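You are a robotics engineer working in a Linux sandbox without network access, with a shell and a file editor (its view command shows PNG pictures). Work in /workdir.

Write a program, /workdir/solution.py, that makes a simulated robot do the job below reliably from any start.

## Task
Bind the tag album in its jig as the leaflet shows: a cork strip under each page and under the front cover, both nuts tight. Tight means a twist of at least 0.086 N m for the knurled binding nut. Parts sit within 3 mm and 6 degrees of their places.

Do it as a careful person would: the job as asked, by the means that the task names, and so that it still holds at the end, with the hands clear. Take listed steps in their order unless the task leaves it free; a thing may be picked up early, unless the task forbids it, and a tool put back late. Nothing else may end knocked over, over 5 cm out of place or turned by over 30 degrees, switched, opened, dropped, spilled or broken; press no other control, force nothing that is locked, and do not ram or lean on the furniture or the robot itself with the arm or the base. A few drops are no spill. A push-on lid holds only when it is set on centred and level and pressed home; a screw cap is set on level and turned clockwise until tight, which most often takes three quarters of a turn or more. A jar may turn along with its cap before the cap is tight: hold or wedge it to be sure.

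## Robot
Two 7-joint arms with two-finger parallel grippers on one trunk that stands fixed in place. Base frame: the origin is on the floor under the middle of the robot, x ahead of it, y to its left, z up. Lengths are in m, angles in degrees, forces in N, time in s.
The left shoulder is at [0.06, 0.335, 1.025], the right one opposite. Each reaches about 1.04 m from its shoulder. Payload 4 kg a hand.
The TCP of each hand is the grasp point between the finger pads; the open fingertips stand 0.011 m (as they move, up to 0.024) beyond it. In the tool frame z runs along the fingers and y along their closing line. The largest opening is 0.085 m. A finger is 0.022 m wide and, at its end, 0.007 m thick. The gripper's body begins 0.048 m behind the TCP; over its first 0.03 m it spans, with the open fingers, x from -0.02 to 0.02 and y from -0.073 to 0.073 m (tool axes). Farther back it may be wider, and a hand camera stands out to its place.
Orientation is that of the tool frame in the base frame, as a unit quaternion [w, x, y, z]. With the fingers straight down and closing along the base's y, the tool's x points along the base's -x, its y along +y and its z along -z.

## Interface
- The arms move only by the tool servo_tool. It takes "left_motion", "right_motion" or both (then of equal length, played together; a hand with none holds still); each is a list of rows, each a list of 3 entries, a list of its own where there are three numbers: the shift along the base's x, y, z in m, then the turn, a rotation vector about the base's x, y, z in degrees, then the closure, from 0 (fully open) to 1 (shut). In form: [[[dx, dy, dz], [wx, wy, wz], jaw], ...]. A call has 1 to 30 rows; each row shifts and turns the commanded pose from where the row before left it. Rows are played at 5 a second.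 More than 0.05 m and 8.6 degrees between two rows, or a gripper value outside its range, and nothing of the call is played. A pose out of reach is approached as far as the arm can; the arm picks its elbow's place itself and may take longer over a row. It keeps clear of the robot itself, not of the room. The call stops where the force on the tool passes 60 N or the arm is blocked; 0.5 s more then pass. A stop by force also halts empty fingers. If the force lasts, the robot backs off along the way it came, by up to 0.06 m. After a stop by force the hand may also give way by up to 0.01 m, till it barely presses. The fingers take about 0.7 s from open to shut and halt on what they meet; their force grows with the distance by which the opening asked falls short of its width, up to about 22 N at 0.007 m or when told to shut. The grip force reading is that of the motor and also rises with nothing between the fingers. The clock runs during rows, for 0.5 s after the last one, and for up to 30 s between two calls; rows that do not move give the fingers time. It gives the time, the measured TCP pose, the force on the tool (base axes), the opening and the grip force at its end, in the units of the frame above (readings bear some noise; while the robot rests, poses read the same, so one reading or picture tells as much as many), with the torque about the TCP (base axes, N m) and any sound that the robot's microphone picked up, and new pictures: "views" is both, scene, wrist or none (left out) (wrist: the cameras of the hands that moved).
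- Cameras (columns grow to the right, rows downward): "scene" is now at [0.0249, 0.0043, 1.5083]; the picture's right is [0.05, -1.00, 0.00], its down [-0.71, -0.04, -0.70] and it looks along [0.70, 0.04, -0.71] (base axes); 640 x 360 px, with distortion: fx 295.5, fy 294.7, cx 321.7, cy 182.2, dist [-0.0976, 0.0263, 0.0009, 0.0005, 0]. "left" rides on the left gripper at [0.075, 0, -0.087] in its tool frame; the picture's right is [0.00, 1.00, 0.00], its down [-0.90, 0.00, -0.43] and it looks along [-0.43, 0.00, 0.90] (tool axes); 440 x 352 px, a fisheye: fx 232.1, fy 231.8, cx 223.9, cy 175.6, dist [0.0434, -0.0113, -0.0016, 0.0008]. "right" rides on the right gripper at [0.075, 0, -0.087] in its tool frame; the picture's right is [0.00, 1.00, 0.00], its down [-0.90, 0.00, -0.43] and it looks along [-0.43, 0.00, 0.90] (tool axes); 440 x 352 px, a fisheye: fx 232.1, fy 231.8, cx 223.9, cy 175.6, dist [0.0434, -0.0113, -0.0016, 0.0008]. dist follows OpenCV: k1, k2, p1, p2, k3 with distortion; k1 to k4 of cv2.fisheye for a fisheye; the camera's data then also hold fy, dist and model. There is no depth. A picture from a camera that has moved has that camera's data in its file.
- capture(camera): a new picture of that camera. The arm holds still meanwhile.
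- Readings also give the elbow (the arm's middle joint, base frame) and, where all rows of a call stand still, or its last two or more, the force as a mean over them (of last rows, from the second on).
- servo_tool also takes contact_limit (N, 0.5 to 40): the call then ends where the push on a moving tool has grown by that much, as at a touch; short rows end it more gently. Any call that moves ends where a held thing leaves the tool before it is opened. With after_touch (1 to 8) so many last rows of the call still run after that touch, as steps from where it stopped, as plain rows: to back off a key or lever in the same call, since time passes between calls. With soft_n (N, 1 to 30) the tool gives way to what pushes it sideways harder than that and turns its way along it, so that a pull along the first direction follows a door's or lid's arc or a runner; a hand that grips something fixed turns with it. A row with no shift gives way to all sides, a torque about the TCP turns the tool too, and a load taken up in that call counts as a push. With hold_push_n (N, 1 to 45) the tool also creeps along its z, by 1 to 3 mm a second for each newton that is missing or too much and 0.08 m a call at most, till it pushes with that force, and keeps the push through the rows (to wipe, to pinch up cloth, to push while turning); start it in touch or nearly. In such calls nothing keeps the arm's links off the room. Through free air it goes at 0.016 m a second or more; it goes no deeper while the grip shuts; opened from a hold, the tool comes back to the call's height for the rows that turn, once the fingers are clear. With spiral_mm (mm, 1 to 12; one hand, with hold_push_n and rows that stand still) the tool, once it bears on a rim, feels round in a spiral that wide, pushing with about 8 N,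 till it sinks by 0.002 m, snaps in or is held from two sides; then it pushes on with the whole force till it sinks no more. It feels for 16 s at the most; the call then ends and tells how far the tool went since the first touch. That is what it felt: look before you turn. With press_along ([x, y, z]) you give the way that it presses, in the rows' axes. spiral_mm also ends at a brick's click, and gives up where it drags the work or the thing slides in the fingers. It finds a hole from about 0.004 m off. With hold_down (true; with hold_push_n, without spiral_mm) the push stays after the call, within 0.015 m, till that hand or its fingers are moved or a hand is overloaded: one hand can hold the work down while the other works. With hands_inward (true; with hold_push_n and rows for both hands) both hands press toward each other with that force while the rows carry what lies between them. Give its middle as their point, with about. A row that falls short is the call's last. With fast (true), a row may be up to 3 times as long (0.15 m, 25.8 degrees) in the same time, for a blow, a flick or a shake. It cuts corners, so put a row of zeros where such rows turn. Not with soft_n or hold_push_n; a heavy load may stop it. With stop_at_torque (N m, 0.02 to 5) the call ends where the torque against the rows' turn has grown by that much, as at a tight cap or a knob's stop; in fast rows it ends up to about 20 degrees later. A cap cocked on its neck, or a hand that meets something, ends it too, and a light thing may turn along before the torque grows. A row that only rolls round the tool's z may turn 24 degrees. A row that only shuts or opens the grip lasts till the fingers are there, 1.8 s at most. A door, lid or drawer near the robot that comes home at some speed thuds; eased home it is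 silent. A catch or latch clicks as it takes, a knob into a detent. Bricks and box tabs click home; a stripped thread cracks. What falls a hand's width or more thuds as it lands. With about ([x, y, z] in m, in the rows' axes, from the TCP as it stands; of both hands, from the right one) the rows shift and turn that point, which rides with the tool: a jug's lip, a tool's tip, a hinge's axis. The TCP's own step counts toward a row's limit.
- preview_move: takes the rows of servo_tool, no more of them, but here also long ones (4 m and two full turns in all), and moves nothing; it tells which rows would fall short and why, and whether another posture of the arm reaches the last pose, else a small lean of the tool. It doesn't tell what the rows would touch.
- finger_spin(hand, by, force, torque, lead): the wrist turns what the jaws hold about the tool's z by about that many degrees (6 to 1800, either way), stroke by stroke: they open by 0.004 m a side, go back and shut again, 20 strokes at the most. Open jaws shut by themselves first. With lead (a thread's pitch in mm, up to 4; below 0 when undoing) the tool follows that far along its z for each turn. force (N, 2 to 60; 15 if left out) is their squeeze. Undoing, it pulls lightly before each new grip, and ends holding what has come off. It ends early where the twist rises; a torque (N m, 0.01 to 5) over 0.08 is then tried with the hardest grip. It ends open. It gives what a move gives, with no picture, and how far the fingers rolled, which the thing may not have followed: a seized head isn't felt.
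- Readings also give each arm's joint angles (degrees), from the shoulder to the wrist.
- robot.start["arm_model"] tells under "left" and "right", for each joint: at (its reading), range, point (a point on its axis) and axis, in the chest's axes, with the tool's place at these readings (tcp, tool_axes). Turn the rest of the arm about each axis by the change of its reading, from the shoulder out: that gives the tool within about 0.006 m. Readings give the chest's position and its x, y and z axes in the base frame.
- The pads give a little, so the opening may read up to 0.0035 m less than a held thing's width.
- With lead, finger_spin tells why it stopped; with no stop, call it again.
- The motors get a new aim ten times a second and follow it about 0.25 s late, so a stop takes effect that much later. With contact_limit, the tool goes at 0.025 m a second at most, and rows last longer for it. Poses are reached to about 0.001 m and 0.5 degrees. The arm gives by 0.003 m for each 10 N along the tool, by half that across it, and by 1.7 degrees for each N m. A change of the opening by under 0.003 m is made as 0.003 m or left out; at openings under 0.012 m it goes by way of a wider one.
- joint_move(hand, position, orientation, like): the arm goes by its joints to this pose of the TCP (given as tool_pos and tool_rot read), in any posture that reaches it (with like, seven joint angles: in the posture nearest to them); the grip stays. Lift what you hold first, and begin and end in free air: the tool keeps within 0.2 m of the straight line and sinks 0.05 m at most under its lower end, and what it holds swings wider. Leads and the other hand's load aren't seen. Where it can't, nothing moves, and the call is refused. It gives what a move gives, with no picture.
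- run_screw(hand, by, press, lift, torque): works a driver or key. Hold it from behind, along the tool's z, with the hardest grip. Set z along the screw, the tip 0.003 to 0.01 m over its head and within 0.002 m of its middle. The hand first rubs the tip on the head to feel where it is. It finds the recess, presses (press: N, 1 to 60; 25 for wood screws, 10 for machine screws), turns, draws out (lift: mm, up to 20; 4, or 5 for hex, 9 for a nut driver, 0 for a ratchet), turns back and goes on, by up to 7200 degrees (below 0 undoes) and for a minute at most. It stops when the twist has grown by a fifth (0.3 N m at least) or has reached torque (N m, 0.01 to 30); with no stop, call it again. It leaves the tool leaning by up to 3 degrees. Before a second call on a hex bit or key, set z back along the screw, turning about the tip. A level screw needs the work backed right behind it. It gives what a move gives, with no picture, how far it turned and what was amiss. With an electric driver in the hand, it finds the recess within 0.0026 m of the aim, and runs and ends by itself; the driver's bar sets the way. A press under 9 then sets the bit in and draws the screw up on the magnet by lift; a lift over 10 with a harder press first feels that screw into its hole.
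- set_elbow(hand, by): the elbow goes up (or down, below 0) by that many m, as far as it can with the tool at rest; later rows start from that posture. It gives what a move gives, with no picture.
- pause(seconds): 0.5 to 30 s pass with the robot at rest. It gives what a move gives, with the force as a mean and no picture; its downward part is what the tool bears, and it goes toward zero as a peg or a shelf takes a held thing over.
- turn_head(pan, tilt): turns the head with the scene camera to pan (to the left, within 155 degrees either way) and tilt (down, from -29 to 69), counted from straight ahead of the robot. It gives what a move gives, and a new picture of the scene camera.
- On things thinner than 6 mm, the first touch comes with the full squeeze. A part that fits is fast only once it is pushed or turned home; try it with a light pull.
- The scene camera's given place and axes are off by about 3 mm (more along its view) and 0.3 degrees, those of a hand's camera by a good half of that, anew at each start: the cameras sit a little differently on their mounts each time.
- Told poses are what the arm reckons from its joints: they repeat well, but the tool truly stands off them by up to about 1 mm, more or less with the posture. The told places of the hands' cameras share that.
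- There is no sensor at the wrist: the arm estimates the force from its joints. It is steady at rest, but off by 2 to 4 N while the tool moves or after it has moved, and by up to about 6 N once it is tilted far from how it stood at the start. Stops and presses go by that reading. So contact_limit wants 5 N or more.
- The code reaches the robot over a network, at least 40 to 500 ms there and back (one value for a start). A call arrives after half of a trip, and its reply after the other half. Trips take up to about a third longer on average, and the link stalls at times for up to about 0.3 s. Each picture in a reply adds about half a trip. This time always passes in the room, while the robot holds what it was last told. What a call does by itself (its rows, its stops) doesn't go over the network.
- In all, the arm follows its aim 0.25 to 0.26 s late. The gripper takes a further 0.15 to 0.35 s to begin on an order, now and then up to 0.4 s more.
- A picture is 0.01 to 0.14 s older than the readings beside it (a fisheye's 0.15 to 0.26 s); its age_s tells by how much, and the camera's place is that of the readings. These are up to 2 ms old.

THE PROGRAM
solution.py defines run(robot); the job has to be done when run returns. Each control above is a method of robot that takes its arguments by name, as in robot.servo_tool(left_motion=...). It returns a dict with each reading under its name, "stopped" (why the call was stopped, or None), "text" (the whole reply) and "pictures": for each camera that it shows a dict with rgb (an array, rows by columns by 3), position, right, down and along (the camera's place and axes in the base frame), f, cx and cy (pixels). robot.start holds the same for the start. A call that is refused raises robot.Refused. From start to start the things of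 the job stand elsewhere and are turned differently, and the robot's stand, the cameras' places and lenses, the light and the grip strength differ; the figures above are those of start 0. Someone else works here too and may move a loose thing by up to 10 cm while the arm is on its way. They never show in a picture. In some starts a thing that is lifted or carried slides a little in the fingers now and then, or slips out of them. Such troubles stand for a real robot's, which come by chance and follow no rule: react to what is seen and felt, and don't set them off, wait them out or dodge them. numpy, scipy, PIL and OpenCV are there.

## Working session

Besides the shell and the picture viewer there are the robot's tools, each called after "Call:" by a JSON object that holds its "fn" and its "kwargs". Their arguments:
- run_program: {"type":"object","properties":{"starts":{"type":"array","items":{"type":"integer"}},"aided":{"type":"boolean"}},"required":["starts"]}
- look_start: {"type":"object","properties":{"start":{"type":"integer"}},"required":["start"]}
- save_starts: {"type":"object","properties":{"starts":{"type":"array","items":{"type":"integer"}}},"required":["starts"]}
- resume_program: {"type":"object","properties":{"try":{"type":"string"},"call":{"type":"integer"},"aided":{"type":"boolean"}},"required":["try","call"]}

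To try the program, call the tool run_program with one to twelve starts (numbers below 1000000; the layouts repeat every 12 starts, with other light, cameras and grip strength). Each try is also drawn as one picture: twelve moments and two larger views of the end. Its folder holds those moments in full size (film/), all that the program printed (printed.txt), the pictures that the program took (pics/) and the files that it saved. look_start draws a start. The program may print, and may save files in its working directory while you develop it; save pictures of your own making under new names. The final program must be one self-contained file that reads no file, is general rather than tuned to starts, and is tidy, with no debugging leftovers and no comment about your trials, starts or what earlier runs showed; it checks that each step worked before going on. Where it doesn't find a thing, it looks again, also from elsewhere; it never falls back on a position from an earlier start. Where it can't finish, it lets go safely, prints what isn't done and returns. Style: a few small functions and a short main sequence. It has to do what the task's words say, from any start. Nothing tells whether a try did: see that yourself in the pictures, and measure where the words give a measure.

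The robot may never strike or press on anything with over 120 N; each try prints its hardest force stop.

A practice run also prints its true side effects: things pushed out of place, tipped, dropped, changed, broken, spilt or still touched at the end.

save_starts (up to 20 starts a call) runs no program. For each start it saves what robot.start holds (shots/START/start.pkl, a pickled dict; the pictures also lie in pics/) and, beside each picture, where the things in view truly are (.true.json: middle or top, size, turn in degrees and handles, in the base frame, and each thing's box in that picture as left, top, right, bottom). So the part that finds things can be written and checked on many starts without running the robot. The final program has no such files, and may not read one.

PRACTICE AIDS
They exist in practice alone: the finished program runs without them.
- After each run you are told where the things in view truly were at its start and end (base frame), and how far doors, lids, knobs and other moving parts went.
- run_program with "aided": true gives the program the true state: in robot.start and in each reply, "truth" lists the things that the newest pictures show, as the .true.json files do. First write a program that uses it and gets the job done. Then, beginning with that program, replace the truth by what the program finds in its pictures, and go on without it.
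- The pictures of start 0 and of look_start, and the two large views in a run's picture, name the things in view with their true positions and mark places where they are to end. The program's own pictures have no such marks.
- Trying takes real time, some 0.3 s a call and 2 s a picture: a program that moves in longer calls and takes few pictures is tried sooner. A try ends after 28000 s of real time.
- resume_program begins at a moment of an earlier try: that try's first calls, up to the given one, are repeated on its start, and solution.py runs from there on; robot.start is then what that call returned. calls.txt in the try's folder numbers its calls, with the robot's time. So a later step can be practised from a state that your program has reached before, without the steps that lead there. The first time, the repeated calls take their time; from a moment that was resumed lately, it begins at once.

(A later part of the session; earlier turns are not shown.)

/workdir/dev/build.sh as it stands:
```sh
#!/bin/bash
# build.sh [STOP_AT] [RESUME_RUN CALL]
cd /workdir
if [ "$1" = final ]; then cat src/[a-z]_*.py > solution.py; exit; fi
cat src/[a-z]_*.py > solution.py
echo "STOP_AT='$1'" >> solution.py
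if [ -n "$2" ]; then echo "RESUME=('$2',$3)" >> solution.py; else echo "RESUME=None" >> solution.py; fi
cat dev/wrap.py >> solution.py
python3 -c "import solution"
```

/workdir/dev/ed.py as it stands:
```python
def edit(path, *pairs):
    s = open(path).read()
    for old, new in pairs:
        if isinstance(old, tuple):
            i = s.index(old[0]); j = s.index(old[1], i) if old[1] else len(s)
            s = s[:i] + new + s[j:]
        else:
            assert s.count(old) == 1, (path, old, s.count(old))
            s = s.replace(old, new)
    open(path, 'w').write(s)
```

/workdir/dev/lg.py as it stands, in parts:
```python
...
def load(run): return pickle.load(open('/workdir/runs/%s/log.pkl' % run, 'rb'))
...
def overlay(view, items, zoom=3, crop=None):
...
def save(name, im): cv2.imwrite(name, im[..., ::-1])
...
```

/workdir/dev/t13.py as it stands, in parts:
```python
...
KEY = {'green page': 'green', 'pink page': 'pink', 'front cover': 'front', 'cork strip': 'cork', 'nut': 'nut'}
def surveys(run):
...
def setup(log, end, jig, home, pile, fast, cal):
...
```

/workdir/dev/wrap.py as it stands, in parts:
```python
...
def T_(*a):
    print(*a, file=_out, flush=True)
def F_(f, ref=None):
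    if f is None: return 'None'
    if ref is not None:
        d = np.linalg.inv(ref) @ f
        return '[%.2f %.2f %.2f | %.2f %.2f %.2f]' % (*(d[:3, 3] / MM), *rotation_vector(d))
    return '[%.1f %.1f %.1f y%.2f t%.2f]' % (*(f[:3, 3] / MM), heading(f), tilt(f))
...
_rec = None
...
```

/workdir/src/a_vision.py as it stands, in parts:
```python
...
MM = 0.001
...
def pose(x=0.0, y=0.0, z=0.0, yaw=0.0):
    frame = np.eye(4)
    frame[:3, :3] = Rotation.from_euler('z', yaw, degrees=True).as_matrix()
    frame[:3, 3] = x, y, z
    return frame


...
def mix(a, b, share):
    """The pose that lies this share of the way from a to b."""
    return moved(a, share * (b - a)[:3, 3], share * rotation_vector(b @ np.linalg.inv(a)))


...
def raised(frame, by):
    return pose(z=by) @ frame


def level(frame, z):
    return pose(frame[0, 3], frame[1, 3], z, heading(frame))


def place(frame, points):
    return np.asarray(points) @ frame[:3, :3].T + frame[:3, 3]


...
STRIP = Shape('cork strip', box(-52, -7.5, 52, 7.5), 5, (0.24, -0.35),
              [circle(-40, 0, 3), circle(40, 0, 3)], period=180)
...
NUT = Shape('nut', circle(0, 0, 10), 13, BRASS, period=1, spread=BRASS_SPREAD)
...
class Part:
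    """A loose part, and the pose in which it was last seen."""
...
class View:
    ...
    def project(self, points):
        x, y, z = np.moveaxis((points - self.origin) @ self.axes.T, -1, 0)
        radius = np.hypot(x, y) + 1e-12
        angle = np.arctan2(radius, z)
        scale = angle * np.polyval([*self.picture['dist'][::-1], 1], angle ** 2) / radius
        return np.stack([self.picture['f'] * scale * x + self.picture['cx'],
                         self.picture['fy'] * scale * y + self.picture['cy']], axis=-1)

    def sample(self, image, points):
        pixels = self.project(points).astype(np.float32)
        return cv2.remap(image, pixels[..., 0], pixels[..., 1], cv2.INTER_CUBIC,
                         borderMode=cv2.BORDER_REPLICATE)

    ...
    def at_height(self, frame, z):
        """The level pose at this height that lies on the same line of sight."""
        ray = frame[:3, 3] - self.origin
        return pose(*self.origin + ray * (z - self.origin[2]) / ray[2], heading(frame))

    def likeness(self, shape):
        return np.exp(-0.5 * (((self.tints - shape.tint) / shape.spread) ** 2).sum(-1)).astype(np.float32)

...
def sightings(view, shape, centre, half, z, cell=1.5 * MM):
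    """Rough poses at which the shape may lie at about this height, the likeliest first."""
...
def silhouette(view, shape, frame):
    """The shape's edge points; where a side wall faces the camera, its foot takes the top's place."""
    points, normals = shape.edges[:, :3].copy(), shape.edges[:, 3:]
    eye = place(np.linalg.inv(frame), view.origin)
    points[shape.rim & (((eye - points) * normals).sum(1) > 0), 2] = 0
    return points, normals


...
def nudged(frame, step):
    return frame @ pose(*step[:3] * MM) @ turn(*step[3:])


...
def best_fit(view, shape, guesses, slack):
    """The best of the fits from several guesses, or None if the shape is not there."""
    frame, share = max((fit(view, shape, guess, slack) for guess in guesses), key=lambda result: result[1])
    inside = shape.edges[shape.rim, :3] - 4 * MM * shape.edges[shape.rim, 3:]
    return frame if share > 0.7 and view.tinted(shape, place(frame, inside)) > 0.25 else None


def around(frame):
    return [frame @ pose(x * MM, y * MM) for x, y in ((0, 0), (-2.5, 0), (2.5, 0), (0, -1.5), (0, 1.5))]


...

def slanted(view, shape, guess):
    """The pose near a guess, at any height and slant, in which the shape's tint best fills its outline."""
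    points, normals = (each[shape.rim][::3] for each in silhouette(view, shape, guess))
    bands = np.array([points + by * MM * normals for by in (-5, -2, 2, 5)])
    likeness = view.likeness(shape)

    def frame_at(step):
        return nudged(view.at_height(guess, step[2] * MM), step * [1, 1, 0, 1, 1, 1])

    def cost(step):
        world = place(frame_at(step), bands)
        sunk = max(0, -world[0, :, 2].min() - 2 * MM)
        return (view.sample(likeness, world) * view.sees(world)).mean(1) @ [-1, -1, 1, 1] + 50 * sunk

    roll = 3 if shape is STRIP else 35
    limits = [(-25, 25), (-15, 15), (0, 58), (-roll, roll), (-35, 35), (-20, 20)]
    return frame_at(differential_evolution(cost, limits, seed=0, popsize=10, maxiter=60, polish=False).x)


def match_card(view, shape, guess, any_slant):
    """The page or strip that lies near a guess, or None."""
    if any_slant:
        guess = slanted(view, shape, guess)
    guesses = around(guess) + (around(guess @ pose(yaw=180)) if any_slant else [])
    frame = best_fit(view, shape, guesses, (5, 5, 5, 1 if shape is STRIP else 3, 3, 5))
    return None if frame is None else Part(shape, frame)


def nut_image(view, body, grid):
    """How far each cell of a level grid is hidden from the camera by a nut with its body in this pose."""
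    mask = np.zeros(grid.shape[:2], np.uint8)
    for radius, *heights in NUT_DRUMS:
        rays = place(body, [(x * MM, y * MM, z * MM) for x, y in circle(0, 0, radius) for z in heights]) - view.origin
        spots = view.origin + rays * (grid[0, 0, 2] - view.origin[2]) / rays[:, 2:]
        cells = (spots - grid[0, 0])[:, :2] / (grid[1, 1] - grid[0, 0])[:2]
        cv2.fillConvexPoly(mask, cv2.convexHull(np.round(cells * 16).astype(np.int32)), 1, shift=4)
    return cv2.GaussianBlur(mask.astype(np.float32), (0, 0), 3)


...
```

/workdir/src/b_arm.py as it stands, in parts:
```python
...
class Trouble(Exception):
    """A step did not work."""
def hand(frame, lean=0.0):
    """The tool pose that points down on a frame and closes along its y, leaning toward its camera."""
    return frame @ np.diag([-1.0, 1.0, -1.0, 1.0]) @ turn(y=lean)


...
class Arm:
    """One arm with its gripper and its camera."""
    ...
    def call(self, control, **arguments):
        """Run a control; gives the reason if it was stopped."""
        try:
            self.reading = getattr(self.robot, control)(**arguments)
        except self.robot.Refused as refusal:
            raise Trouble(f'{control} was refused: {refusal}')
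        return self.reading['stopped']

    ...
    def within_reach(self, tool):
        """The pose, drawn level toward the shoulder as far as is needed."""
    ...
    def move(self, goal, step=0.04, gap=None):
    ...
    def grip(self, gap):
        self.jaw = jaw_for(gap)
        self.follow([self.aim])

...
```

```bash
cd /workdir && cat > dev/t14.py <<'EOF'
# overlay of the any-slant search in the four views of a survey:  RUN END KIND
import sys; sys.path.insert(0, '/workdir/dev')
from t13 import *
rows = []
for arg in sys.argv[1:]:
    run, end, kind = arg.split(':'); kind = getattr(S, kind); log = load(run)
    state = [s for e, *s in surveys(run) if e == int(end)][0]
    b, views, truth = setup(log, int(end), *state)
    S._rec = type('X', (), dict(log=[0], clock=0, truth=None)); S._out = io.StringIO()
    print([(np.round(np.array(t['centre']) / MM - [0, 0, 800]), t['yaw'], t['tilt']) for t in truth if KEY[kind.name] in t['name']])
    tiles = []
    for k in (0, 2):
        v = views[k]; items = []
        for z, col in ((7, (255, 0, 0)), (25, (0, 255, 0)), (45, (0, 0, 255))):
            for g in sightings(v, kind, b.jig[:2, 3], (0.06, 0.1), z * MM):
                f = slanted(v, kind, g); p = best_fit(v, kind, around(f) + around(f @ pose(yaw=180)), (5, 5, 5, 1 if kind is STRIP else 3, 3, 5))
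                print(k, z, F_(g), F_(f), F_(p), '%.2f' % S._share[0]); items.append((kind, f, col))
        u, w = v.project(b.jig[:3, 3] + [0, 0, .03]).astype(int); u = np.clip(u, 110, 330); w = np.clip(w, 70, 282)
        im = overlay(v, items, 3, (u - 110, w - 70, u + 110, w + 70))
        lk = cv2.resize(v.likeness(kind), None, fx=3, fy=3)[(w - 70) * 3:(w + 70) * 3, (u - 110) * 3:(u + 110) * 3]
        tiles.append(np.vstack([im, np.dstack([(lk * 255).astype(np.uint8)] * 3)[100:320]]))
    rows.append(np.hstack(tiles))
save('pics/deep.png', np.vstack(rows))
EOF
python3 dev/t14.py 013_start17:314:STRIP 014_start21:311:STRIP
```

```text
[(array([660., -37.,  23.]), 90.0, 0), (array([660., -36.,  31.]), 90.0, 0), (array([660., -37.,  39.]), 91.0, 0)]
0 7 [667.5 -48.9 7.0 y92.00 t0.00] [667.3 -54.9 12.2 y94.01 t15.87] [666.1 -54.1 14.4 y93.13 t14.48] 0.83
0 7 [669.0 -63.9 7.0 y92.00 t0.00] [665.5 -40.7 19.0 y89.07 t7.98] [663.8 -38.7 24.6 y88.66 t9.09] 0.98
0 7 [667.5 -33.9 7.0 y92.00 t0.00] [667.4 -56.0 11.4 y94.78 t16.18] [666.5 -54.4 13.6 y94.01 t13.95] 0.83
0 7 [669.0 -78.9 7.0 y92.00 t0.00] [667.6 -55.5 10.3 y95.02 t14.61] [666.7 -54.4 12.4 y94.32 t12.89] 0.83
0 7 [667.5 -18.9 7.0 y92.00 t0.00] [665.4 -40.7 19.1 y88.97 t6.86] [663.7 -38.8 24.7 y88.46 t8.25] 0.98
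0 7 [669.0 -93.9 7.0 y92.00 t0.00] [664.7 -61.4 22.5 y98.61 t31.02] None 0.69
0 25 [663.0 -39.9 25.0 y92.00 t0.00] [667.9 -38.5 9.5 y93.64 t11.88] [666.8 -37.1 11.4 y92.87 t10.89] 0.82
0 25 [664.5 -56.4 25.0 y92.00 t0.00] [667.6 -55.4 10.7 y94.62 t15.17] [666.8 -54.8 12.6 y94.02 t13.68] 0.83
0 25 [663.0 -24.9 25.0 y92.00 t0.00] [664.9 -40.3 21.4 y89.39 t5.79] [663.5 -38.0 27.0 y89.21 t6.95] 0.97
0 25 [664.5 -71.4 25.0 y92.00 t0.00] [667.6 -55.5 11.0 y94.58 t15.56] [666.7 -54.6 13.2 y94.06 t13.83] 0.83
0 25 [663.0 -9.9 25.0 y92.00 t0.00] [667.1 -37.5 11.5 y95.08 t14.02] [666.8 -36.8 13.2 y94.22 t12.20] 0.82
0 25 [664.5 -86.4 25.0 y92.00 t0.00] [664.5 -62.1 24.0 y97.63 t33.14] [664.9 -64.2 21.8 y97.03 t32.55] 0.70
0 45 [658.5 -33.9 45.0 y92.00 t0.00] [665.4 -40.4 18.8 y88.59 t7.73] [663.8 -38.4 25.1 y88.15 t9.03] 0.97
0 45 [658.5 -48.9 45.0 y92.00 t0.00] [667.5 -38.0 10.5 y94.62 t12.99] [666.7 -38.7 12.7 y93.42 t10.62] 0.82
0 45 [658.5 -18.9 45.0 y92.00 t0.00] [664.6 -44.7 22.9 y97.63 t31.15] None 0.65
0 45 [660.0 -62.4 45.0 y92.00 t0.00] [667.3 -55.5 12.2 y94.37 t16.65] [666.4 -54.2 14.3 y93.78 t14.36] 0.83
0 45 [657.0 -5.4 45.0 y92.00 t0.00] [667.6 -37.8 9.7 y94.60 t13.33] [666.7 -38.8 12.2 y93.31 t10.72] 0.82
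0 45 [658.5 -75.9 45.0 y92.00 t0.00] [664.5 -61.6 23.8 y97.66 t32.36] None 0.69
2 7 [666.0 -41.4 7.0 y92.00 t0.00] [663.9 -42.3 19.1 y86.35 t24.79] [663.8 -43.6 19.7 y85.97 t24.53] 0.89
2 7 [666.0 -26.4 7.0 y88.00 t0.00] [663.4 -42.4 19.8 y85.00 t25.41] [663.4 -43.7 21.0 y-95.33 t24.95] 0.89
2 7 [666.0 -56.4 7.0 y92.00 t0.00] [663.1 -42.5 20.5 y83.83 t26.46] [663.2 -43.8 21.5 y83.50 t25.64] 0.91
2 7 [666.0 -11.4 7.0 y88.00 t0.00] [664.4 -27.7 15.1 y84.78 t19.62] [663.6 -27.8 15.6 y-94.48 t19.21] 0.86
2 7 [667.5 -69.9 7.0 y92.00 t0.00] [663.3 -44.0 21.6 y85.80 t28.06] [663.2 -43.5 22.5 y85.59 t26.32] 0.89
2 7 [666.0 3.6 7.0 y88.00 t0.00] [662.0 -24.4 23.6 y81.39 t29.49] [661.1 -27.5 27.5 y82.47 t27.00] 0.81
2 25 [661.5 -36.9 25.0 y92.00 t0.00] [663.3 -42.4 20.8 y85.56 t26.81] [663.2 -43.7 22.3 y85.28 t25.68] 0.88
2 25 [661.5 -51.9 25.0 y92.00 t0.00] [663.5 -42.4 20.2 y85.26 t25.99] [663.6 -43.9 20.5 y84.83 t25.45] 0.91
2 25 [661.5 -21.9 25.0 y88.00 t0.00] [663.4 -42.4 20.3 y85.36 t26.23] [663.4 -43.8 21.2 y85.00 t25.60] 0.90
2 25 [663.0 -65.4 25.0 y92.00 t0.00] [663.5 -42.7 20.6 y85.44 t26.49] [663.5 -44.0 20.9 y85.09 t26.22] 0.89
2 25 [663.0 -8.4 25.0 y88.00 t0.00] [664.4 -28.1 15.0 y85.96 t19.80] [663.5 -27.8 15.7 y86.55 t19.30] 0.86
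2 25 [663.0 -80.4 25.0 y92.00 t0.00] [668.4 -58.2 0.6 y91.53 t4.08] None 0.61
2 45 [657.0 -36.9 45.0 y92.00 t0.00] [663.2 -42.5 21.1 y85.82 t26.89] [663.6 -43.0 20.6 y85.29 t26.48] 0.89
2 45 [657.0 -51.9 45.0 y92.00 t0.00] [663.6 -42.0 20.0 y85.96 t26.10] [663.5 -43.6 21.3 y85.83 t25.27] 0.89
2 45 [657.0 -21.9 45.0 y92.00 t0.00] [663.4 -42.1 20.6 y85.50 t26.31] [663.3 -43.6 22.0 y85.28 t25.43] 0.89
2 45 [658.5 -65.4 45.0 y92.00 t0.00] [663.5 -42.6 20.5 y86.08 t26.10] [663.5 -43.7 21.0 y85.81 t25.36] 0.89
2 45 [655.5 -8.4 45.0 y92.00 t0.00] [664.1 -27.7 16.1 y85.40 t20.63] [663.3 -27.8 16.5 y-93.75 t19.75] 0.88
2 45 [657.0 -78.9 45.0 y92.00 t0.00] [662.8 -56.6 24.1 y85.47 t30.98] None 0.60
[(array([659.,  -2.,  39.]), 91.0, 1), (array([659.,  -1.,  31.]), 91.0, 0), (array([659.,  -1.,  23.]), 91.0, 0)]
0 7 [669.3 -7.7 7.0 y92.00 t0.00] [669.8 -5.8 7.7 y94.32 t11.78] [667.7 -4.9 10.8 y93.71 t10.59] 0.80
0 7 [669.3 -22.7 7.0 y92.00 t0.00] [670.0 -6.3 7.2 y94.88 t11.08] [670.8 -5.5 6.9 y-85.49 t9.75] 0.80
0 7 [669.3 7.3 7.0 y92.00 t0.00] [669.8 -6.4 7.3 y95.29 t10.91] [670.6 -5.7 7.2 y94.33 t9.28] 0.80
0 7 [669.3 -37.7 7.0 y92.00 t0.00] [666.6 -8.7 16.2 y86.68 t10.86] [664.0 -6.4 21.4 y86.99 t11.46] 0.97
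0 7 [667.8 20.8 7.0 y92.00 t0.00] [669.2 -3.6 9.2 y95.48 t12.75] [669.6 -4.4 9.9 y-84.80 t10.96] 0.80
0 7 [670.8 -51.2 7.0 y92.00 t0.00] [668.4 -23.9 12.0 y96.52 t15.98] [666.4 -20.8 15.1 y95.64 t14.02] 0.81
0 25 [661.8 -6.2 25.0 y92.00 t0.00] [669.9 -6.1 7.0 y94.87 t10.93] [670.7 -5.3 7.1 y94.60 t9.69] 0.79
0 25 [661.8 8.8 25.0 y92.00 t0.00] [670.0 -6.4 7.1 y94.81 t11.35] [670.9 -5.5 6.8 y94.82 t10.04] 0.80
0 25 [661.8 -22.7 25.0 y92.00 t0.00] [669.9 -6.2 7.1 y95.31 t11.20] [670.6 -5.3 7.1 y94.95 t10.02] 0.81
0 25 [663.3 22.3 25.0 y88.00 t0.00] [670.0 -6.5 7.5 y94.08 t11.00] [670.9 -5.8 7.1 y93.70 t9.27] 0.82
0 25 [663.3 -36.2 25.0 y92.00 t0.00] [664.3 -12.9 21.2 y102.60 t28.92] None 0.63
0 25 [661.8 35.8 25.0 y92.00 t0.00] [662.4 10.9 25.3 y105.39 t34.82] None 0.70
0 45 [654.3 -1.7 45.0 y92.00 t0.00] [670.0 -5.8 6.9 y95.06 t11.14] [670.6 -5.3 7.3 y94.94 t10.01] 0.79
0 45 [654.3 13.3 45.0 y92.00 t0.00] [670.0 -6.3 6.9 y95.16 t11.16] [670.8 -5.6 6.7 y95.05 t10.07] 0.80
0 45 [654.3 -16.7 45.0 y92.00 t0.00] [668.5 -5.7 11.0 y95.60 t12.89] [669.2 -4.4 10.8 y95.46 t11.32] 0.80
0 45 [652.8 26.8 45.0 y92.00 t0.00] [669.7 -6.5 7.4 y94.65 t10.68] [670.4 -5.9 7.9 y94.16 t8.83] 0.81
0 45 [655.8 -30.2 45.0 y92.00 t0.00] [669.5 -23.1 8.5 y96.33 t12.41] [670.5 -22.4 8.2 y94.98 t10.48] 0.81
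0 45 [654.3 40.3 45.0 y88.00 t0.00] [662.6 11.9 24.6 y103.50 t33.96] None 0.68
2 7 [666.3 2.8 7.0 y92.00 t0.00] [669.4 2.4 3.2 y88.04 t6.64] [667.2 2.8 6.4 y-91.85 t5.80] 0.83
2 7 [666.3 17.8 7.0 y92.00 t0.00] [668.3 2.5 6.0 y87.24 t9.06] [666.3 1.6 9.3 y87.73 t8.19] 0.83
2 7 [667.8 -10.7 7.0 y92.00 t0.00] [667.4 2.0 7.9 y86.34 t11.00] [665.4 1.8 11.7 y86.63 t10.83] 0.83
2 7 [666.3 32.8 7.0 y92.00 t0.00] [665.9 18.3 11.3 y85.11 t15.07] [664.6 16.7 14.4 y85.18 t13.52] 0.80
2 7 [667.8 -25.7 7.0 y92.00 t0.00] [666.7 -1.2 9.5 y86.06 t10.51] [665.7 0.7 11.7 y86.59 t10.20] 0.78
2 7 [666.3 47.8 7.0 y92.00 t0.00] [663.7 18.5 16.4 y83.03 t19.35] [663.5 17.5 17.7 y83.26 t18.20] 0.76
2 25 [660.3 2.8 25.0 y92.00 t0.00] [667.5 2.4 7.8 y86.72 t11.16] [665.4 1.7 11.8 y86.92 t11.13] 0.82
2 25 [660.3 -12.2 25.0 y92.00 t0.00] [667.4 2.1 7.7 y86.57 t10.81] [665.5 1.8 11.3 y86.66 t10.88] 0.82
2 25 [658.8 17.8 25.0 y92.00 t0.00] [667.2 1.7 9.0 y86.15 t12.07] [664.8 1.4 13.3 y86.76 t11.47] 0.82
2 25 [660.3 -27.2 25.0 y92.00 t0.00] [667.9 1.6 6.6 y86.79 t9.60] [665.8 1.3 10.4 y-92.67 t8.75] 0.83
2 25 [660.3 31.3 25.0 y88.00 t0.00] [666.9 17.8 8.6 y85.93 t11.97] [667.6 17.5 8.7 y-93.35 t10.57] 0.83
2 25 [660.3 -42.2 25.0 y92.00 t0.00] [660.0 -17.6 26.9 y76.91 t34.76] None 0.68
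2 45 [652.8 -3.2 45.0 y92.00 t0.00] [667.9 2.2 7.1 y86.56 t10.42] [665.8 1.5 10.7 y-93.01 t9.70] 0.83
2 45 [652.8 -18.2 45.0 y92.00 t0.00] [667.5 2.3 7.9 y86.26 t10.58] [665.5 1.9 11.4 y86.66 t10.60] 0.84
2 45 [651.3 11.8 45.0 y92.00 t0.00] [667.4 2.4 8.2 y86.16 t11.38] [665.3 1.7 11.9 y86.40 t11.59] 0.85
2 45 [651.3 -31.7 45.0 y88.00 t0.00] [669.1 2.3 4.0 y87.81 t7.20] [667.0 2.4 6.9 y87.91 t6.75] 0.83
2 45 [652.8 25.3 45.0 y88.00 t0.00] [666.3 18.3 9.7 y84.54 t13.68] [665.2 17.5 12.4 y84.46 t12.85] 0.80
2 45 [652.8 -45.2 45.0 y92.00 t0.00] [659.8 -17.1 27.0 y76.17 t34.98] None 0.69
```

View /workdir/pics/deep.png

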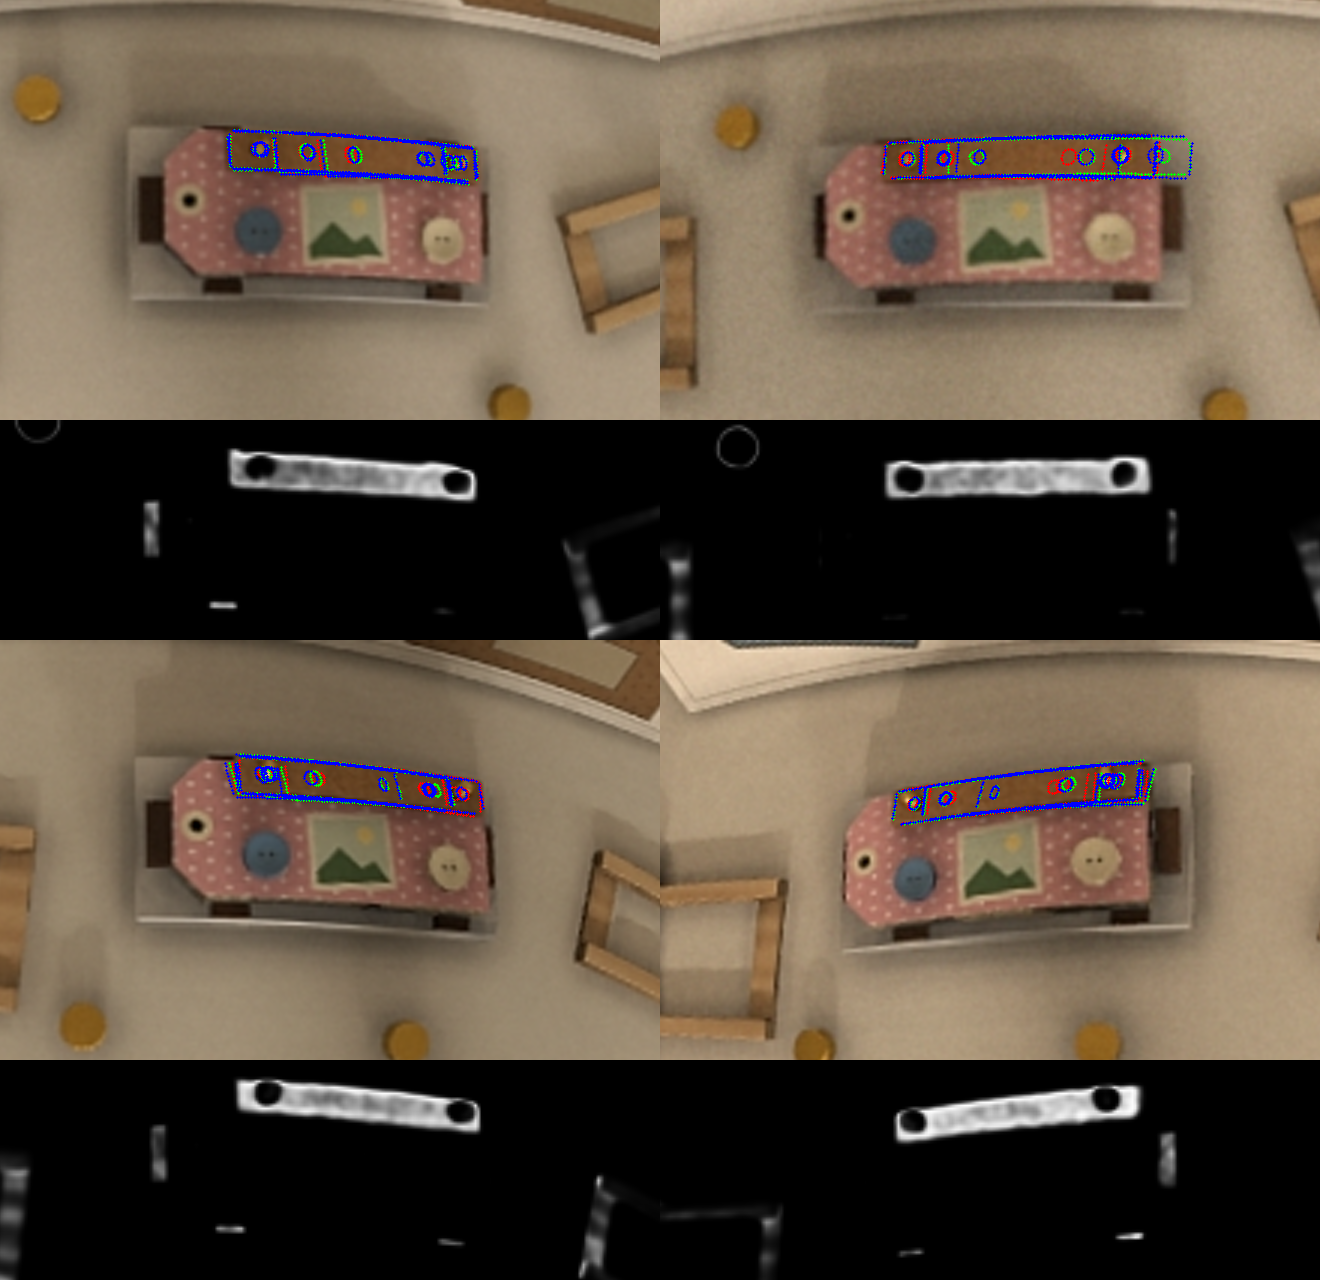

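```bash
cd /workdir && cat > /tmp/e5.py <<'EOF'
import sys; sys.path.insert(0, '/workdir/dev')
from ed import edit
edit('/workdir/src/a_vision.py',
(("def slanted(", "def nut_image("), '''def slanted(view, shape, guess):
    """The pose near a guess, at any height and slant, whose outline takes in the most of the shape's tint."""
    outline = silhouette(view, shape, guess)[0][shape.rim][::2]
    filled = cv2.erode(cv2.dilate(view.likeness(shape), np.ones((15, 15))), np.ones((13, 13)))
    row_sums = np.cumsum(filled - 0.3, axis=1)

    def frame_at(step):
        return nudged(view.at_height(guess, step[2] * MM), step * [1, 1, 0, 1, 1, 1])

    def cost(step):
        points = place(frame_at(step), outline)
        rows = view.project(points)[:, 1]
        taken_in = view.sample(row_sums, points[None])[0] @ (np.roll(rows, 1) - np.roll(rows, -1))
        sunk = max(0, -points[:, 2].min())
        return -taken_in * (1 - 10 * sunk - np.hypot(*step[3:5]) / 2000)

    roll = 1 if shape is STRIP else 35
    limits = [(-30, 30), (-15, 15), (0, 58), (-roll, roll), (-35, 35), (-20, 20)]
    return frame_at(differential_evolution(cost, limits, seed=0, popsize=10, tol=0.002, polish=False).x)


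def match_card(view, shape, guess, any_slant):
    """The page or strip that lies near a guess, or None."""
    guesses, slack = around(guess), np.array([5, 5, 5, 1 if shape is STRIP else 3, 3, 5])
    if any_slant:
        guess = slanted(view, shape, guess)
        guesses, slack = around(guess) + around(guess @ pose(yaw=180)), 2 * slack
    frame = best_fit(view, shape, guesses, slack)
    return None if frame is None else Part(shape, frame)


'''))
edit('/workdir/dev/t14.py',
("f = slanted(v, kind, g); p = best_fit(v, kind, around(f) + around(f @ pose(yaw=180)), (5, 5, 5, 1 if kind is STRIP else 3, 3, 5))",
 "t0 = time.time(); f = slanted(v, kind, g); t0 = time.time() - t0; p = match_card(v, kind, g, True); p = p and p.frame"),
("z * MM):", "z * MM)[:1]:"), ("'%.2f' % S._share[0]", "'%.2f %.1fs' % (S._share[0], t0)"))
EOF
python3 /tmp/e5.py && dev/build.sh "" && python3 dev/t14.py 013_start17:314:STRIP 014_start21:311:STRIP 013_start17:190:GREEN
```

```text
[(array([660., -37.,  23.]), 90.0, 0), (array([660., -36.,  31.]), 90.0, 0), (array([660., -37.,  39.]), 91.0, 0)]
0 7 [667.5 -48.9 7.0 y92.00 t0.00] [660.0 -33.7 41.7 y92.19 t4.67] [661.1 -35.8 36.0 y91.01 t1.09] 0.99 0.4s
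0 25 [663.0 -39.9 25.0 y92.00 t0.00] [659.5 -33.6 44.0 y92.57 t6.30] [659.9 -34.3 39.8 y91.72 t3.79] 0.97 0.3s
0 45 [658.5 -33.9 45.0 y92.00 t0.00] [659.3 -33.5 44.5 y92.55 t5.93] [660.1 -35.0 39.7 y-88.06 t3.83] 0.98 0.4s
2 7 [666.0 -41.4 7.0 y92.00 t0.00] [655.3 -36.2 51.6 y84.72 t16.70] [657.2 -36.7 43.9 y88.21 t10.47] 0.99 0.4s
2 25 [661.5 -36.9 25.0 y92.00 t0.00] [655.3 -35.8 52.3 y84.33 t17.86] [657.2 -36.6 44.3 y87.87 t10.94] 0.99 0.4s
2 45 [657.0 -36.9 45.0 y92.00 t0.00] [656.0 -35.8 49.2 y84.55 t16.20] [657.3 -36.7 43.8 y-91.95 t10.34] 0.99 0.4s
[(array([659.,  -2.,  39.]), 91.0, 1), (array([659.,  -1.,  31.]), 91.0, 0), (array([659.,  -1.,  23.]), 91.0, 0)]
0 7 [669.3 -7.7 7.0 y92.00 t0.00] [658.1 -2.1 36.8 y90.84 t1.77] [658.8 -2.5 34.6 y90.59 t0.59] 0.96 0.3s
0 25 [661.8 -6.2 25.0 y92.00 t0.00] [658.7 -2.6 35.3 y90.27 t0.30] [659.4 -2.9 32.8 y90.21 t1.54] 0.95 0.3s
0 45 [654.3 -1.7 45.0 y92.00 t0.00] [658.7 -2.3 35.6 y90.53 t0.73] [659.2 -2.7 33.7 y90.40 t0.77] 0.95 0.3s
2 7 [666.3 2.8 7.0 y92.00 t0.00] [655.7 -1.8 39.1 y91.08 t0.43] [656.8 -0.6 34.7 y90.75 t0.45] 0.98 0.4s
2 25 [660.3 2.8 25.0 y92.00 t0.00] [655.8 -1.7 38.4 y90.58 t1.71] [656.6 -0.7 35.2 y90.68 t0.73] 0.98 0.3s
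2 45 [652.8 -3.2 45.0 y92.00 t0.00] [656.5 -1.1 37.0 y90.69 t1.35] [656.8 -0.6 34.8 y90.69 t0.78] 0.98 0.3s
[(array([640., -27.,  29.]), -90.0, 0)]
0 7 [644.2 -31.2 7.0 y-88.00 t0.00] [638.8 -23.6 38.9 y-88.41 t5.13] [640.9 -26.8 25.7 y-89.90 t1.55] 0.99 0.2s
0 25 [641.2 -26.7 25.0 y-88.00 t0.00] [638.7 -23.6 39.3 y-88.34 t5.32] [640.8 -26.7 26.0 y-89.87 t1.22] 0.99 0.3s
0 45 [638.2 -20.7 45.0 y-92.00 t0.00] [638.5 -23.7 37.8 y-90.37 t4.52] [640.9 -26.8 25.9 y-90.09 t1.05] 0.99 0.2s
2 7 [641.2 -25.2 7.0 y-88.00 t0.00] [637.7 -26.4 35.5 y-88.53 t6.72] [638.9 -27.6 27.1 y-89.48 t2.06] 0.99 0.2s
2 25 [639.7 -28.2 25.0 y-88.00 t0.00] [637.7 -26.7 35.6 y-88.94 t5.09] [638.8 -27.6 27.1 y-89.47 t2.00] 0.99 0.2s
2 45 [636.7 -28.2 45.0 y-88.00 t0.00] [637.7 -26.4 36.1 y-88.94 t5.14] [638.9 -27.6 27.1 y-89.50 t1.94] 0.99 0.2s
```

```bash
cd /workdir && cat > /tmp/e6.py <<'EOF'
import sys; sys.path.insert(0, '/workdir/dev')
from ed import edit
edit('/workdir/src/a_vision.py',
("cv2.erode(cv2.dilate(view.likeness(shape), np.ones((15, 15))), np.ones((13, 13)))", "cv2.morphologyEx(view.likeness(shape), cv2.MORPH_CLOSE, np.ones((15, 15)))"))
EOF
python3 /tmp/e6.py && cat > dev/sabotage_src.py <<'EOF'
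# practice only: let go of carried parts at random moments, to exercise the recovery
_srng = None; _sab = dict(n=0, armed=False); _carry0 = carry; _path0 = Arm.path_to; _follow0 = Arm.follow
def carry(bench, arm, goal):
    global _srng
    if _srng is None: _srng = np.random.default_rng(int(abs(sum(_rec.start['left_tool_pos']) + 7 * _rec.start['right_tool_pos'][0]) * 1e4) + SAB_SEED)
    part, held = arm.load
    p = SAB_P['nut' if part.kind is NUT else 'strip' if part.kind is STRIP else 'page']
    if sys._getframe(2).f_code.co_name in ('let_go',) or sys._getframe(3).f_code.co_name in ('let_go',) or _sab['n'] >= SAB_MAX or _srng.random() > p:
        return _carry0(bench, arm, goal)
    _sab['n'] += 1
    stops = []; mv = Arm.move
    def fake(a, g, step=0.04, gap=None): stops.append(g); a.aim = g
    aim = arm.aim; Arm.move = fake
    try: _carry0(bench, arm, goal)
    finally: Arm.move = mv; arm.aim = aim
    u = _srng.uniform(SAB_FROM, 1.05); g = mix(stops[0], stops[1], float(np.clip(u, 0, 1)))
    arm.move(stops[0], step=0.02)
    if part.kind is NUT and SAB_TIP:
        g = raised(hand(level(g, g[2, 3]), _srng.uniform(*SAB_TIP)), 0.0)
    arm.move(arm.within_reach(g))
    T_('#%d SABOTAGE %s u%.2f at %s' % (len(_rec.log) - 1, part.shape.name, u, F_(arm.tool @ held)))
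    arm.load = None; arm.grip(arm.gap + 0.006); arm.call('pause', seconds=1)
    raise Trouble('sabotage')
EOF
cat > dev/sab.sh <<'EOF'
#!/bin/bash
# sab.sh off | sab.sh P_NUT P_STRIP P_PAGE MAX FROM TIP SEED
cd /workdir
if [ "$1" = off ]; then rm -f dev/sabotage.py; exit; fi
(echo "SAB_P=dict(nut=$1, strip=$2, page=$3); SAB_MAX=$4; SAB_FROM=$5; SAB_TIP=$6; SAB_SEED=$7"; cat dev/sabotage_src.py) > dev/sabotage.py
EOF
chmod +x dev/sab.sh; dev/sab.sh 0.8 0 0 3 0 "(40,70)" 0; dev/build.sh add_layer; python3 dev/t14.py 013_start17:314:STRIP | cut -c1-150
```

```text
[(array([660., -37.,  23.]), 90.0, 0), (array([660., -36.,  31.]), 90.0, 0), (array([660., -37.,  39.]), 91.0, 0)]
0 7 [667.5 -48.9 7.0 y92.00 t0.00] [665.5 -40.1 18.3 y89.06 t7.93] [663.4 -37.9 27.1 y88.84 t7.09] 0.99 0.3s
0 25 [663.0 -39.9 25.0 y92.00 t0.00] [665.7 -39.6 17.4 y87.99 t11.63] [664.4 -40.1 21.6 y87.89 t10.21] 0.98 0.4s
0 45 [658.5 -33.9 45.0 y92.00 t0.00] [665.6 -40.1 18.3 y89.13 t7.80] [663.1 -37.8 27.4 y88.93 t6.50] 0.99 0.3s
2 7 [666.0 -41.4 7.0 y92.00 t0.00] [662.2 -36.3 22.9 y88.76 t0.90] [660.9 -37.1 31.7 y89.68 t0.74] 0.96 0.5s
2 25 [661.5 -36.9 25.0 y92.00 t0.00] [662.4 -35.8 21.7 y88.28 t1.85] [660.7 -37.0 32.0 y-90.72 t1.16] 0.97 0.4s
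2 45 [657.0 -36.9 45.0 y92.00 t0.00] [662.1 -36.1 23.1 y88.54 t1.45] [659.8 -37.2 31.1 y90.81 t1.55] 0.97 0.4s
```

```bash
cd /workdir && cat > /tmp/e6.py <<'EOF'
import sys; sys.path.insert(0, '/workdir/dev')
from ed import edit
edit('/workdir/src/a_vision.py',
("cv2.morphologyEx(view.likeness(shape), cv2.MORPH_CLOSE, np.ones((15, 15)))", "cv2.erode(cv2.dilate(view.likeness(shape), np.ones((15, 15))), np.ones((13, 13)))"))
EOF
python3 /tmp/e6.py; dev/sab.sh 0.8 0 0 3 0 "(40,70)" 0; dev/build.sh ""
```

```text
(no output)
```

Call:
{"fn": "run_program", "kwargs": {"starts": [23,2,4], "aided": true}}

```text
start 23: the program ran to its end; ended at 1893 s after 1132 calls; force stops 0; side effects: album nut0 on the floor; picture: runs/015_start23/film.png
truly, at the start (base frame, m): cork strip middle [0.659, -0.192, 0.812], turned 5.0 degrees; green page middle [0.67, 0.277, 0.814], turned -175.0 degrees; cork strip middle [0.662, -0.237, 0.812], turned 5.0 degrees; pink page middle [0.685, 0.108, 0.814], turned -175.0 degrees; cork strip middle [0.666, -0.282, 0.812], turned 5.0 degrees; brown front cover middle [0.678, 0.192, 0.811], turned -175.0 degrees; knurled binding nut middle [0.637, -0.108, 0.806], turned -90.0 degrees; knurled binding nut middle [0.635, -0.023, 0.806], turned 31.0 degrees; page rest middle [0.678, 0.192, 0.805], turned -85.0 degrees; blue back cover middle [0.725, -0.04, 0.835], turned -90.0 degrees; strip rest middle [0.662, -0.237, 0.805], turned -85.0 degrees; binding jig middle [0.725, -0.04, 0.811], turned -90.0 degrees
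truly, at the end (base frame, m): cork strip middle [0.745, -0.048, 0.839], turned 89.0 degrees; green page middle [0.725, -0.038, 0.829], turned -91.0 degrees; cork strip middle [0.745, -0.049, 0.831], turned 89.0 degrees; pink page middle [0.725, -0.038, 0.837], turned -91.0 degrees; cork strip middle [0.745, -0.048, 0.823], turned 89.0 degrees; brown front cover middle [0.725, -0.038, 0.843], turned -91.0 degrees; knurled binding nut middle [0.745, -0.008, 0.851], turned -83.0 degrees; strip rest middle [0.662, -0.237, 0.805], turned -85.0 degrees; page rest middle [0.678, 0.192, 0.805], turned -85.0 degrees; blue back cover middle [0.725, -0.038, 0.835], turned -91.0 degrees; binding jig middle [0.725, -0.038, 0.811], turned -91.0 degrees; album leaflet middle [0.874, -0.063, 0.94], turned -94.0 degrees; sheet of pink paper middle [0.47, -0.68, 0.76], its own corners [[0.366, -0.605, 0.76], [0.374, -0.765, 0.76], [0.574, -0.755, 0.76], [0.566, -0.595, 0.76]], 100% lying open; middle left small parts cabinet drawer middle [0.825, -0.655, 0.897], slid to 0.0 (shut 0.0, open 0.125); top left small parts cabinet drawer middle [0.825, -0.655, 0.994], slid to 0.0 (shut 0.0, open 0.125)
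truly, parts that move: middle left small parts cabinet drawer slides from 0 (shut) to 125 (open) mm: 0 at the start, 0 to 0 on the way, 0 at the end; top left small parts cabinet drawer slides from 0 (shut) to 125 (open) mm: 0 at the start, 0 to 0 on the way, 0 at the end; right low cupboard door turns from 0 (shut) to 108 (open) degrees: 0 at the start, 0 to 0 on the way, 0 at the end; left low cupboard door turns from 0 (shut) to 108 (open) degrees: 0 at the start, 0 to 0 on the way, 0 at the end; bottom left small parts cabinet drawer slides from 0 (shut) to 125 (open) mm: 0 at the start, 0 to 0 on the way, 0 at the end
Trouble: sabotage.
Trouble: the nut slipped out of the fingers.
Trouble: sabotage.
Trouble: there is no free ground in reach.
Trouble: sabotage.
Trouble: the green page slipped out of the fingers.
Trouble: a front cover is missing.
Trouble: no nut could be taken.
Trouble: no nut could be taken.
Trouble: no nut could be taken.
Trouble: no nut could be taken.
Trouble: the lying nut slipped out of the fingers.
Trouble: the nut has shifted in the fingers.
Trouble: the nut slipped out of the fingers.
Trouble: no nut could be taken.
Trouble: no nut could be taken.
Trouble: no nut could be taken.
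Trouble: no nut could be taken.
Trouble: no nut could be taken.
Trouble: no nut could be taken.
Trouble: no nut could be taken.
Trouble: no nut could be taken.
Not done: tightening the right nut; tightening the left nut.

start 2: the program ran to its end; ended at 1101 s after 693 calls; force stops 0; side effects: album nut1 on the floor; picture: runs/015_start2/film.png
truly, at the start (base frame, m): cork strip middle [0.664, -0.132, 0.812], turned 13.0 degrees; green page middle [0.706, 0.376, 0.814], turned 172.0 degrees; cork strip middle [0.674, -0.176, 0.812], turned 13.0 degrees; pink page middle [0.682, 0.208, 0.814], turned 172.0 degrees; cork strip middle [0.685, -0.219, 0.812], turned 13.0 degrees; brown front cover middle [0.694, 0.292, 0.811], turned 172.0 degrees; knurled binding nut middle [0.636, -0.062, 0.806], turned -64.0 degrees; knurled binding nut middle [0.656, 0.031, 0.806], turned -81.0 degrees; strip rest middle [0.674, -0.176, 0.805], turned -77.0 degrees; blue back cover middle [0.725, 0.01, 0.835], turned -90.0 degrees; page rest middle [0.694, 0.292, 0.805], turned -98.0 degrees; sheet of pink paper middle [0.47, -0.63, 0.76], its own corners [[0.366, -0.555, 0.76], [0.374, -0.715, 0.76], [0.574, -0.705, 0.76], [0.566, -0.545, 0.76]], 100% lying open; binding jig middle [0.725, 0.01, 0.811], turned -90.0 degrees; top left small parts cabinet drawer middle [0.825, -0.605, 0.994], slid to 0.0 (shut 0.0, open 0.125)
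truly, at the end (base frame, m): cork strip middle [0.748, 0.001, 0.839], turned 89.0 degrees; green page middle [0.729, 0.011, 0.829], turned -91.0 degrees; cork strip middle [0.748, 0.001, 0.831], turned 89.0 degrees; pink page middle [0.728, 0.011, 0.837], turned -91.0 degrees; cork strip middle [0.748, 0.0, 0.823], turned 90.0 degrees; brown front cover middle [0.728, 0.011, 0.843], turned -91.0 degrees; knurled binding nut middle [0.774, 0.094, 0.806], turned -148.0 degrees; page rest middle [0.694, 0.292, 0.805], turned -98.0 degrees; strip rest middle [0.674, -0.176, 0.805], turned -77.0 degrees; blue back cover middle [0.728, 0.01, 0.835], turned -91.0 degrees; binding jig middle [0.728, 0.01, 0.811], turned -91.0 degrees; sheet of pink paper middle [0.47, -0.63, 0.76], its own corners [[0.366, -0.555, 0.76], [0.374, -0.715, 0.76], [0.574, -0.705, 0.76], [0.566, -0.545, 0.76]], 100% lying open; middle left small parts cabinet drawer middle [0.825, -0.605, 0.897], slid to 0.0 (shut 0.0, open 0.125); top left small parts cabinet drawer middle [0.825, -0.605, 0.994], slid to 0.0 (shut 0.0, open 0.125); album leaflet middle [0.874, 0.019, 0.94], turned -91.0 degrees; bottom left small parts cabinet drawer middle [0.825, -0.605, 0.8], slid to 0.0 (shut 0.0, open 0.125)
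truly, parts that move: top left small parts cabinet drawer slides from 0 (shut) to 125 (open) mm: 0 at the start, 0 to 0 on the way, 0 at the end; middle left small parts cabinet drawer slides from 0 (shut) to 125 (open) mm: 0 at the start, 0 to 0 on the way, 0 at the end; bottom left small parts cabinet drawer slides from 0 (shut) to 125 (open) mm: 0 at the start, 0 to 0 on the way, 0 at the end; right low cupboard door turns from 0 (shut) to 108 (open) degrees: 0 at the start, 0 to 0 on the way, 0 at the end; left low cupboard door turns from 0 (shut) to 108 (open) degrees: 0 at the start, 0 to 0 on the way, 0 at the end
Trouble: sabotage.
Trouble: sabotage.
Trouble: the left hand did not arrive: stopped in row 10 (left hand): the arm was blocked (upper arm on something outside); the commanded pose is now the measured one.
Trouble: the fingers missed the upturned nut.
Trouble: the left hand did not arrive: stopped in row 11 (left hand): the arm was blocked (upper arm on something outside); the commanded pose is now the measured one.
Trouble: the left hand did not arrive: stopped in row 11 (left hand): the arm was blocked (upper arm on something outside); the commanded pose is now the measured one.
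Trouble: the left hand did not arrive: stopped in row 11 (left hand): the arm was blocked (upper arm on something outside); the commanded pose is now the measured one.
Trouble: the left hand did not arrive: stopped in row 11 (left hand): the arm was blocked (upper arm on something outside); the commanded pose is now the measured one.
Trouble: the left hand did not arrive: stopped in row 12 (left hand): the arm was blocked (upper arm on something outside); the commanded pose is now the measured one.
Trouble: the left hand did not arrive: stopped in row 12 (left hand): the arm was blocked (upper arm on something outside); the commanded pose is now the measured one.
Not done: tightening the left nut; tightening the right nut; tightening the left nut.

start 4: the program ran to its end; ended at 494 s after 298 calls; force stops 0; side effects: none; picture: runs/015_start4/film.png
truly, at the start (base frame, m): cork strip middle [0.657, -0.173, 0.812], turned 5.0 degrees; green page middle [0.691, 0.327, 0.814], turned 174.0 degrees; cork strip middle [0.661, -0.218, 0.812], turned 5.0 degrees; pink page middle [0.674, 0.158, 0.814], turned 174.0 degrees; cork strip middle [0.665, -0.263, 0.812], turned 5.0 degrees; brown front cover middle [0.682, 0.242, 0.811], turned 174.0 degrees; knurled binding nut middle [0.647, 0.011, 0.806], turned -88.0 degrees; knurled binding nut middle [0.647, -0.028, 0.806], turned -38.0 degrees; blue back cover middle [0.725, -0.04, 0.835], turned -90.0 degrees; binding jig middle [0.725, -0.04, 0.811], turned -90.0 degrees
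truly, at the end (base frame, m): cork strip middle [0.657, -0.173, 0.812], turned 5.0 degrees; green page middle [0.691, 0.327, 0.814], turned 174.0 degrees; cork strip middle [0.661, -0.218, 0.812], turned 5.0 degrees; pink page middle [0.674, 0.158, 0.814], turned 174.0 degrees; cork strip middle [0.665, -0.263, 0.812], turned 5.0 degrees; brown front cover middle [0.682, 0.242, 0.811], turned 174.0 degrees; knurled binding nut middle [0.612, 0.1, 0.806], turned -88.0 degrees; knurled binding nut middle [0.678, -0.096, 0.806], turned 3.0 degrees; strip rest middle [0.661, -0.218, 0.805], turned -85.0 degrees; page rest middle [0.682, 0.242, 0.805], turned -96.0 degrees; blue back cover middle [0.725, -0.04, 0.835], turned -90.0 degrees; binding jig middle [0.725, -0.04, 0.811], turned -90.0 degrees; album leaflet middle [0.879, -0.024, 0.94], turned -88.0 degrees; sheet of pink paper middle [0.47, -0.68, 0.76], its own corners [[0.366, -0.605, 0.76], [0.374, -0.765, 0.76], [0.574, -0.755, 0.76], [0.566, -0.595, 0.76]], 100% lying open; middle left small parts cabinet drawer middle [0.825, -0.654, 0.897], slid to 0.0 (shut 0.0, open 0.125); top left small parts cabinet drawer middle [0.825, -0.654, 0.994], slid to 0.0 (shut 0.0, open 0.125)
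truly, parts that move: middle left small parts cabinet drawer slides from 0 (shut) to 125 (open) mm: 0 at the start, 0 to 0 on the way, 0 at the end; top left small parts cabinet drawer slides from 0 (shut) to 125 (open) mm: 0 at the start, 0 to 0 on the way, 0 at the end; right low cupboard door turns from 0 (shut) to 108 (open) degrees: 0 at the start, 0 to 0 on the way, 0 at the end; left low cupboard door turns from 0 (shut) to 108 (open) degrees: 0 at the start, 0 to 0 on the way, 0 at the end
Trouble: sabotage.
Trouble: the fingers met something beside the upturned nut.
Trouble: the fingers met something beside the lying nut.
Trouble: the fingers met something beside the lying nut.
Trouble: the fingers met something beside the lying nut.
Trouble: the fingers met something beside the lying nut.
Trouble: the fingers met something beside the lying nut.
Trouble: the fingers met something beside the lying nut.
Not done: drawing the jig near; tuning the left camera; tuning the right camera; adding a cork strip; adding a green page; adding a cork strip; adding a pink page; adding a cork strip; adding a front cover; tightening the left nut; tightening the right nut; tightening the left nut.
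```

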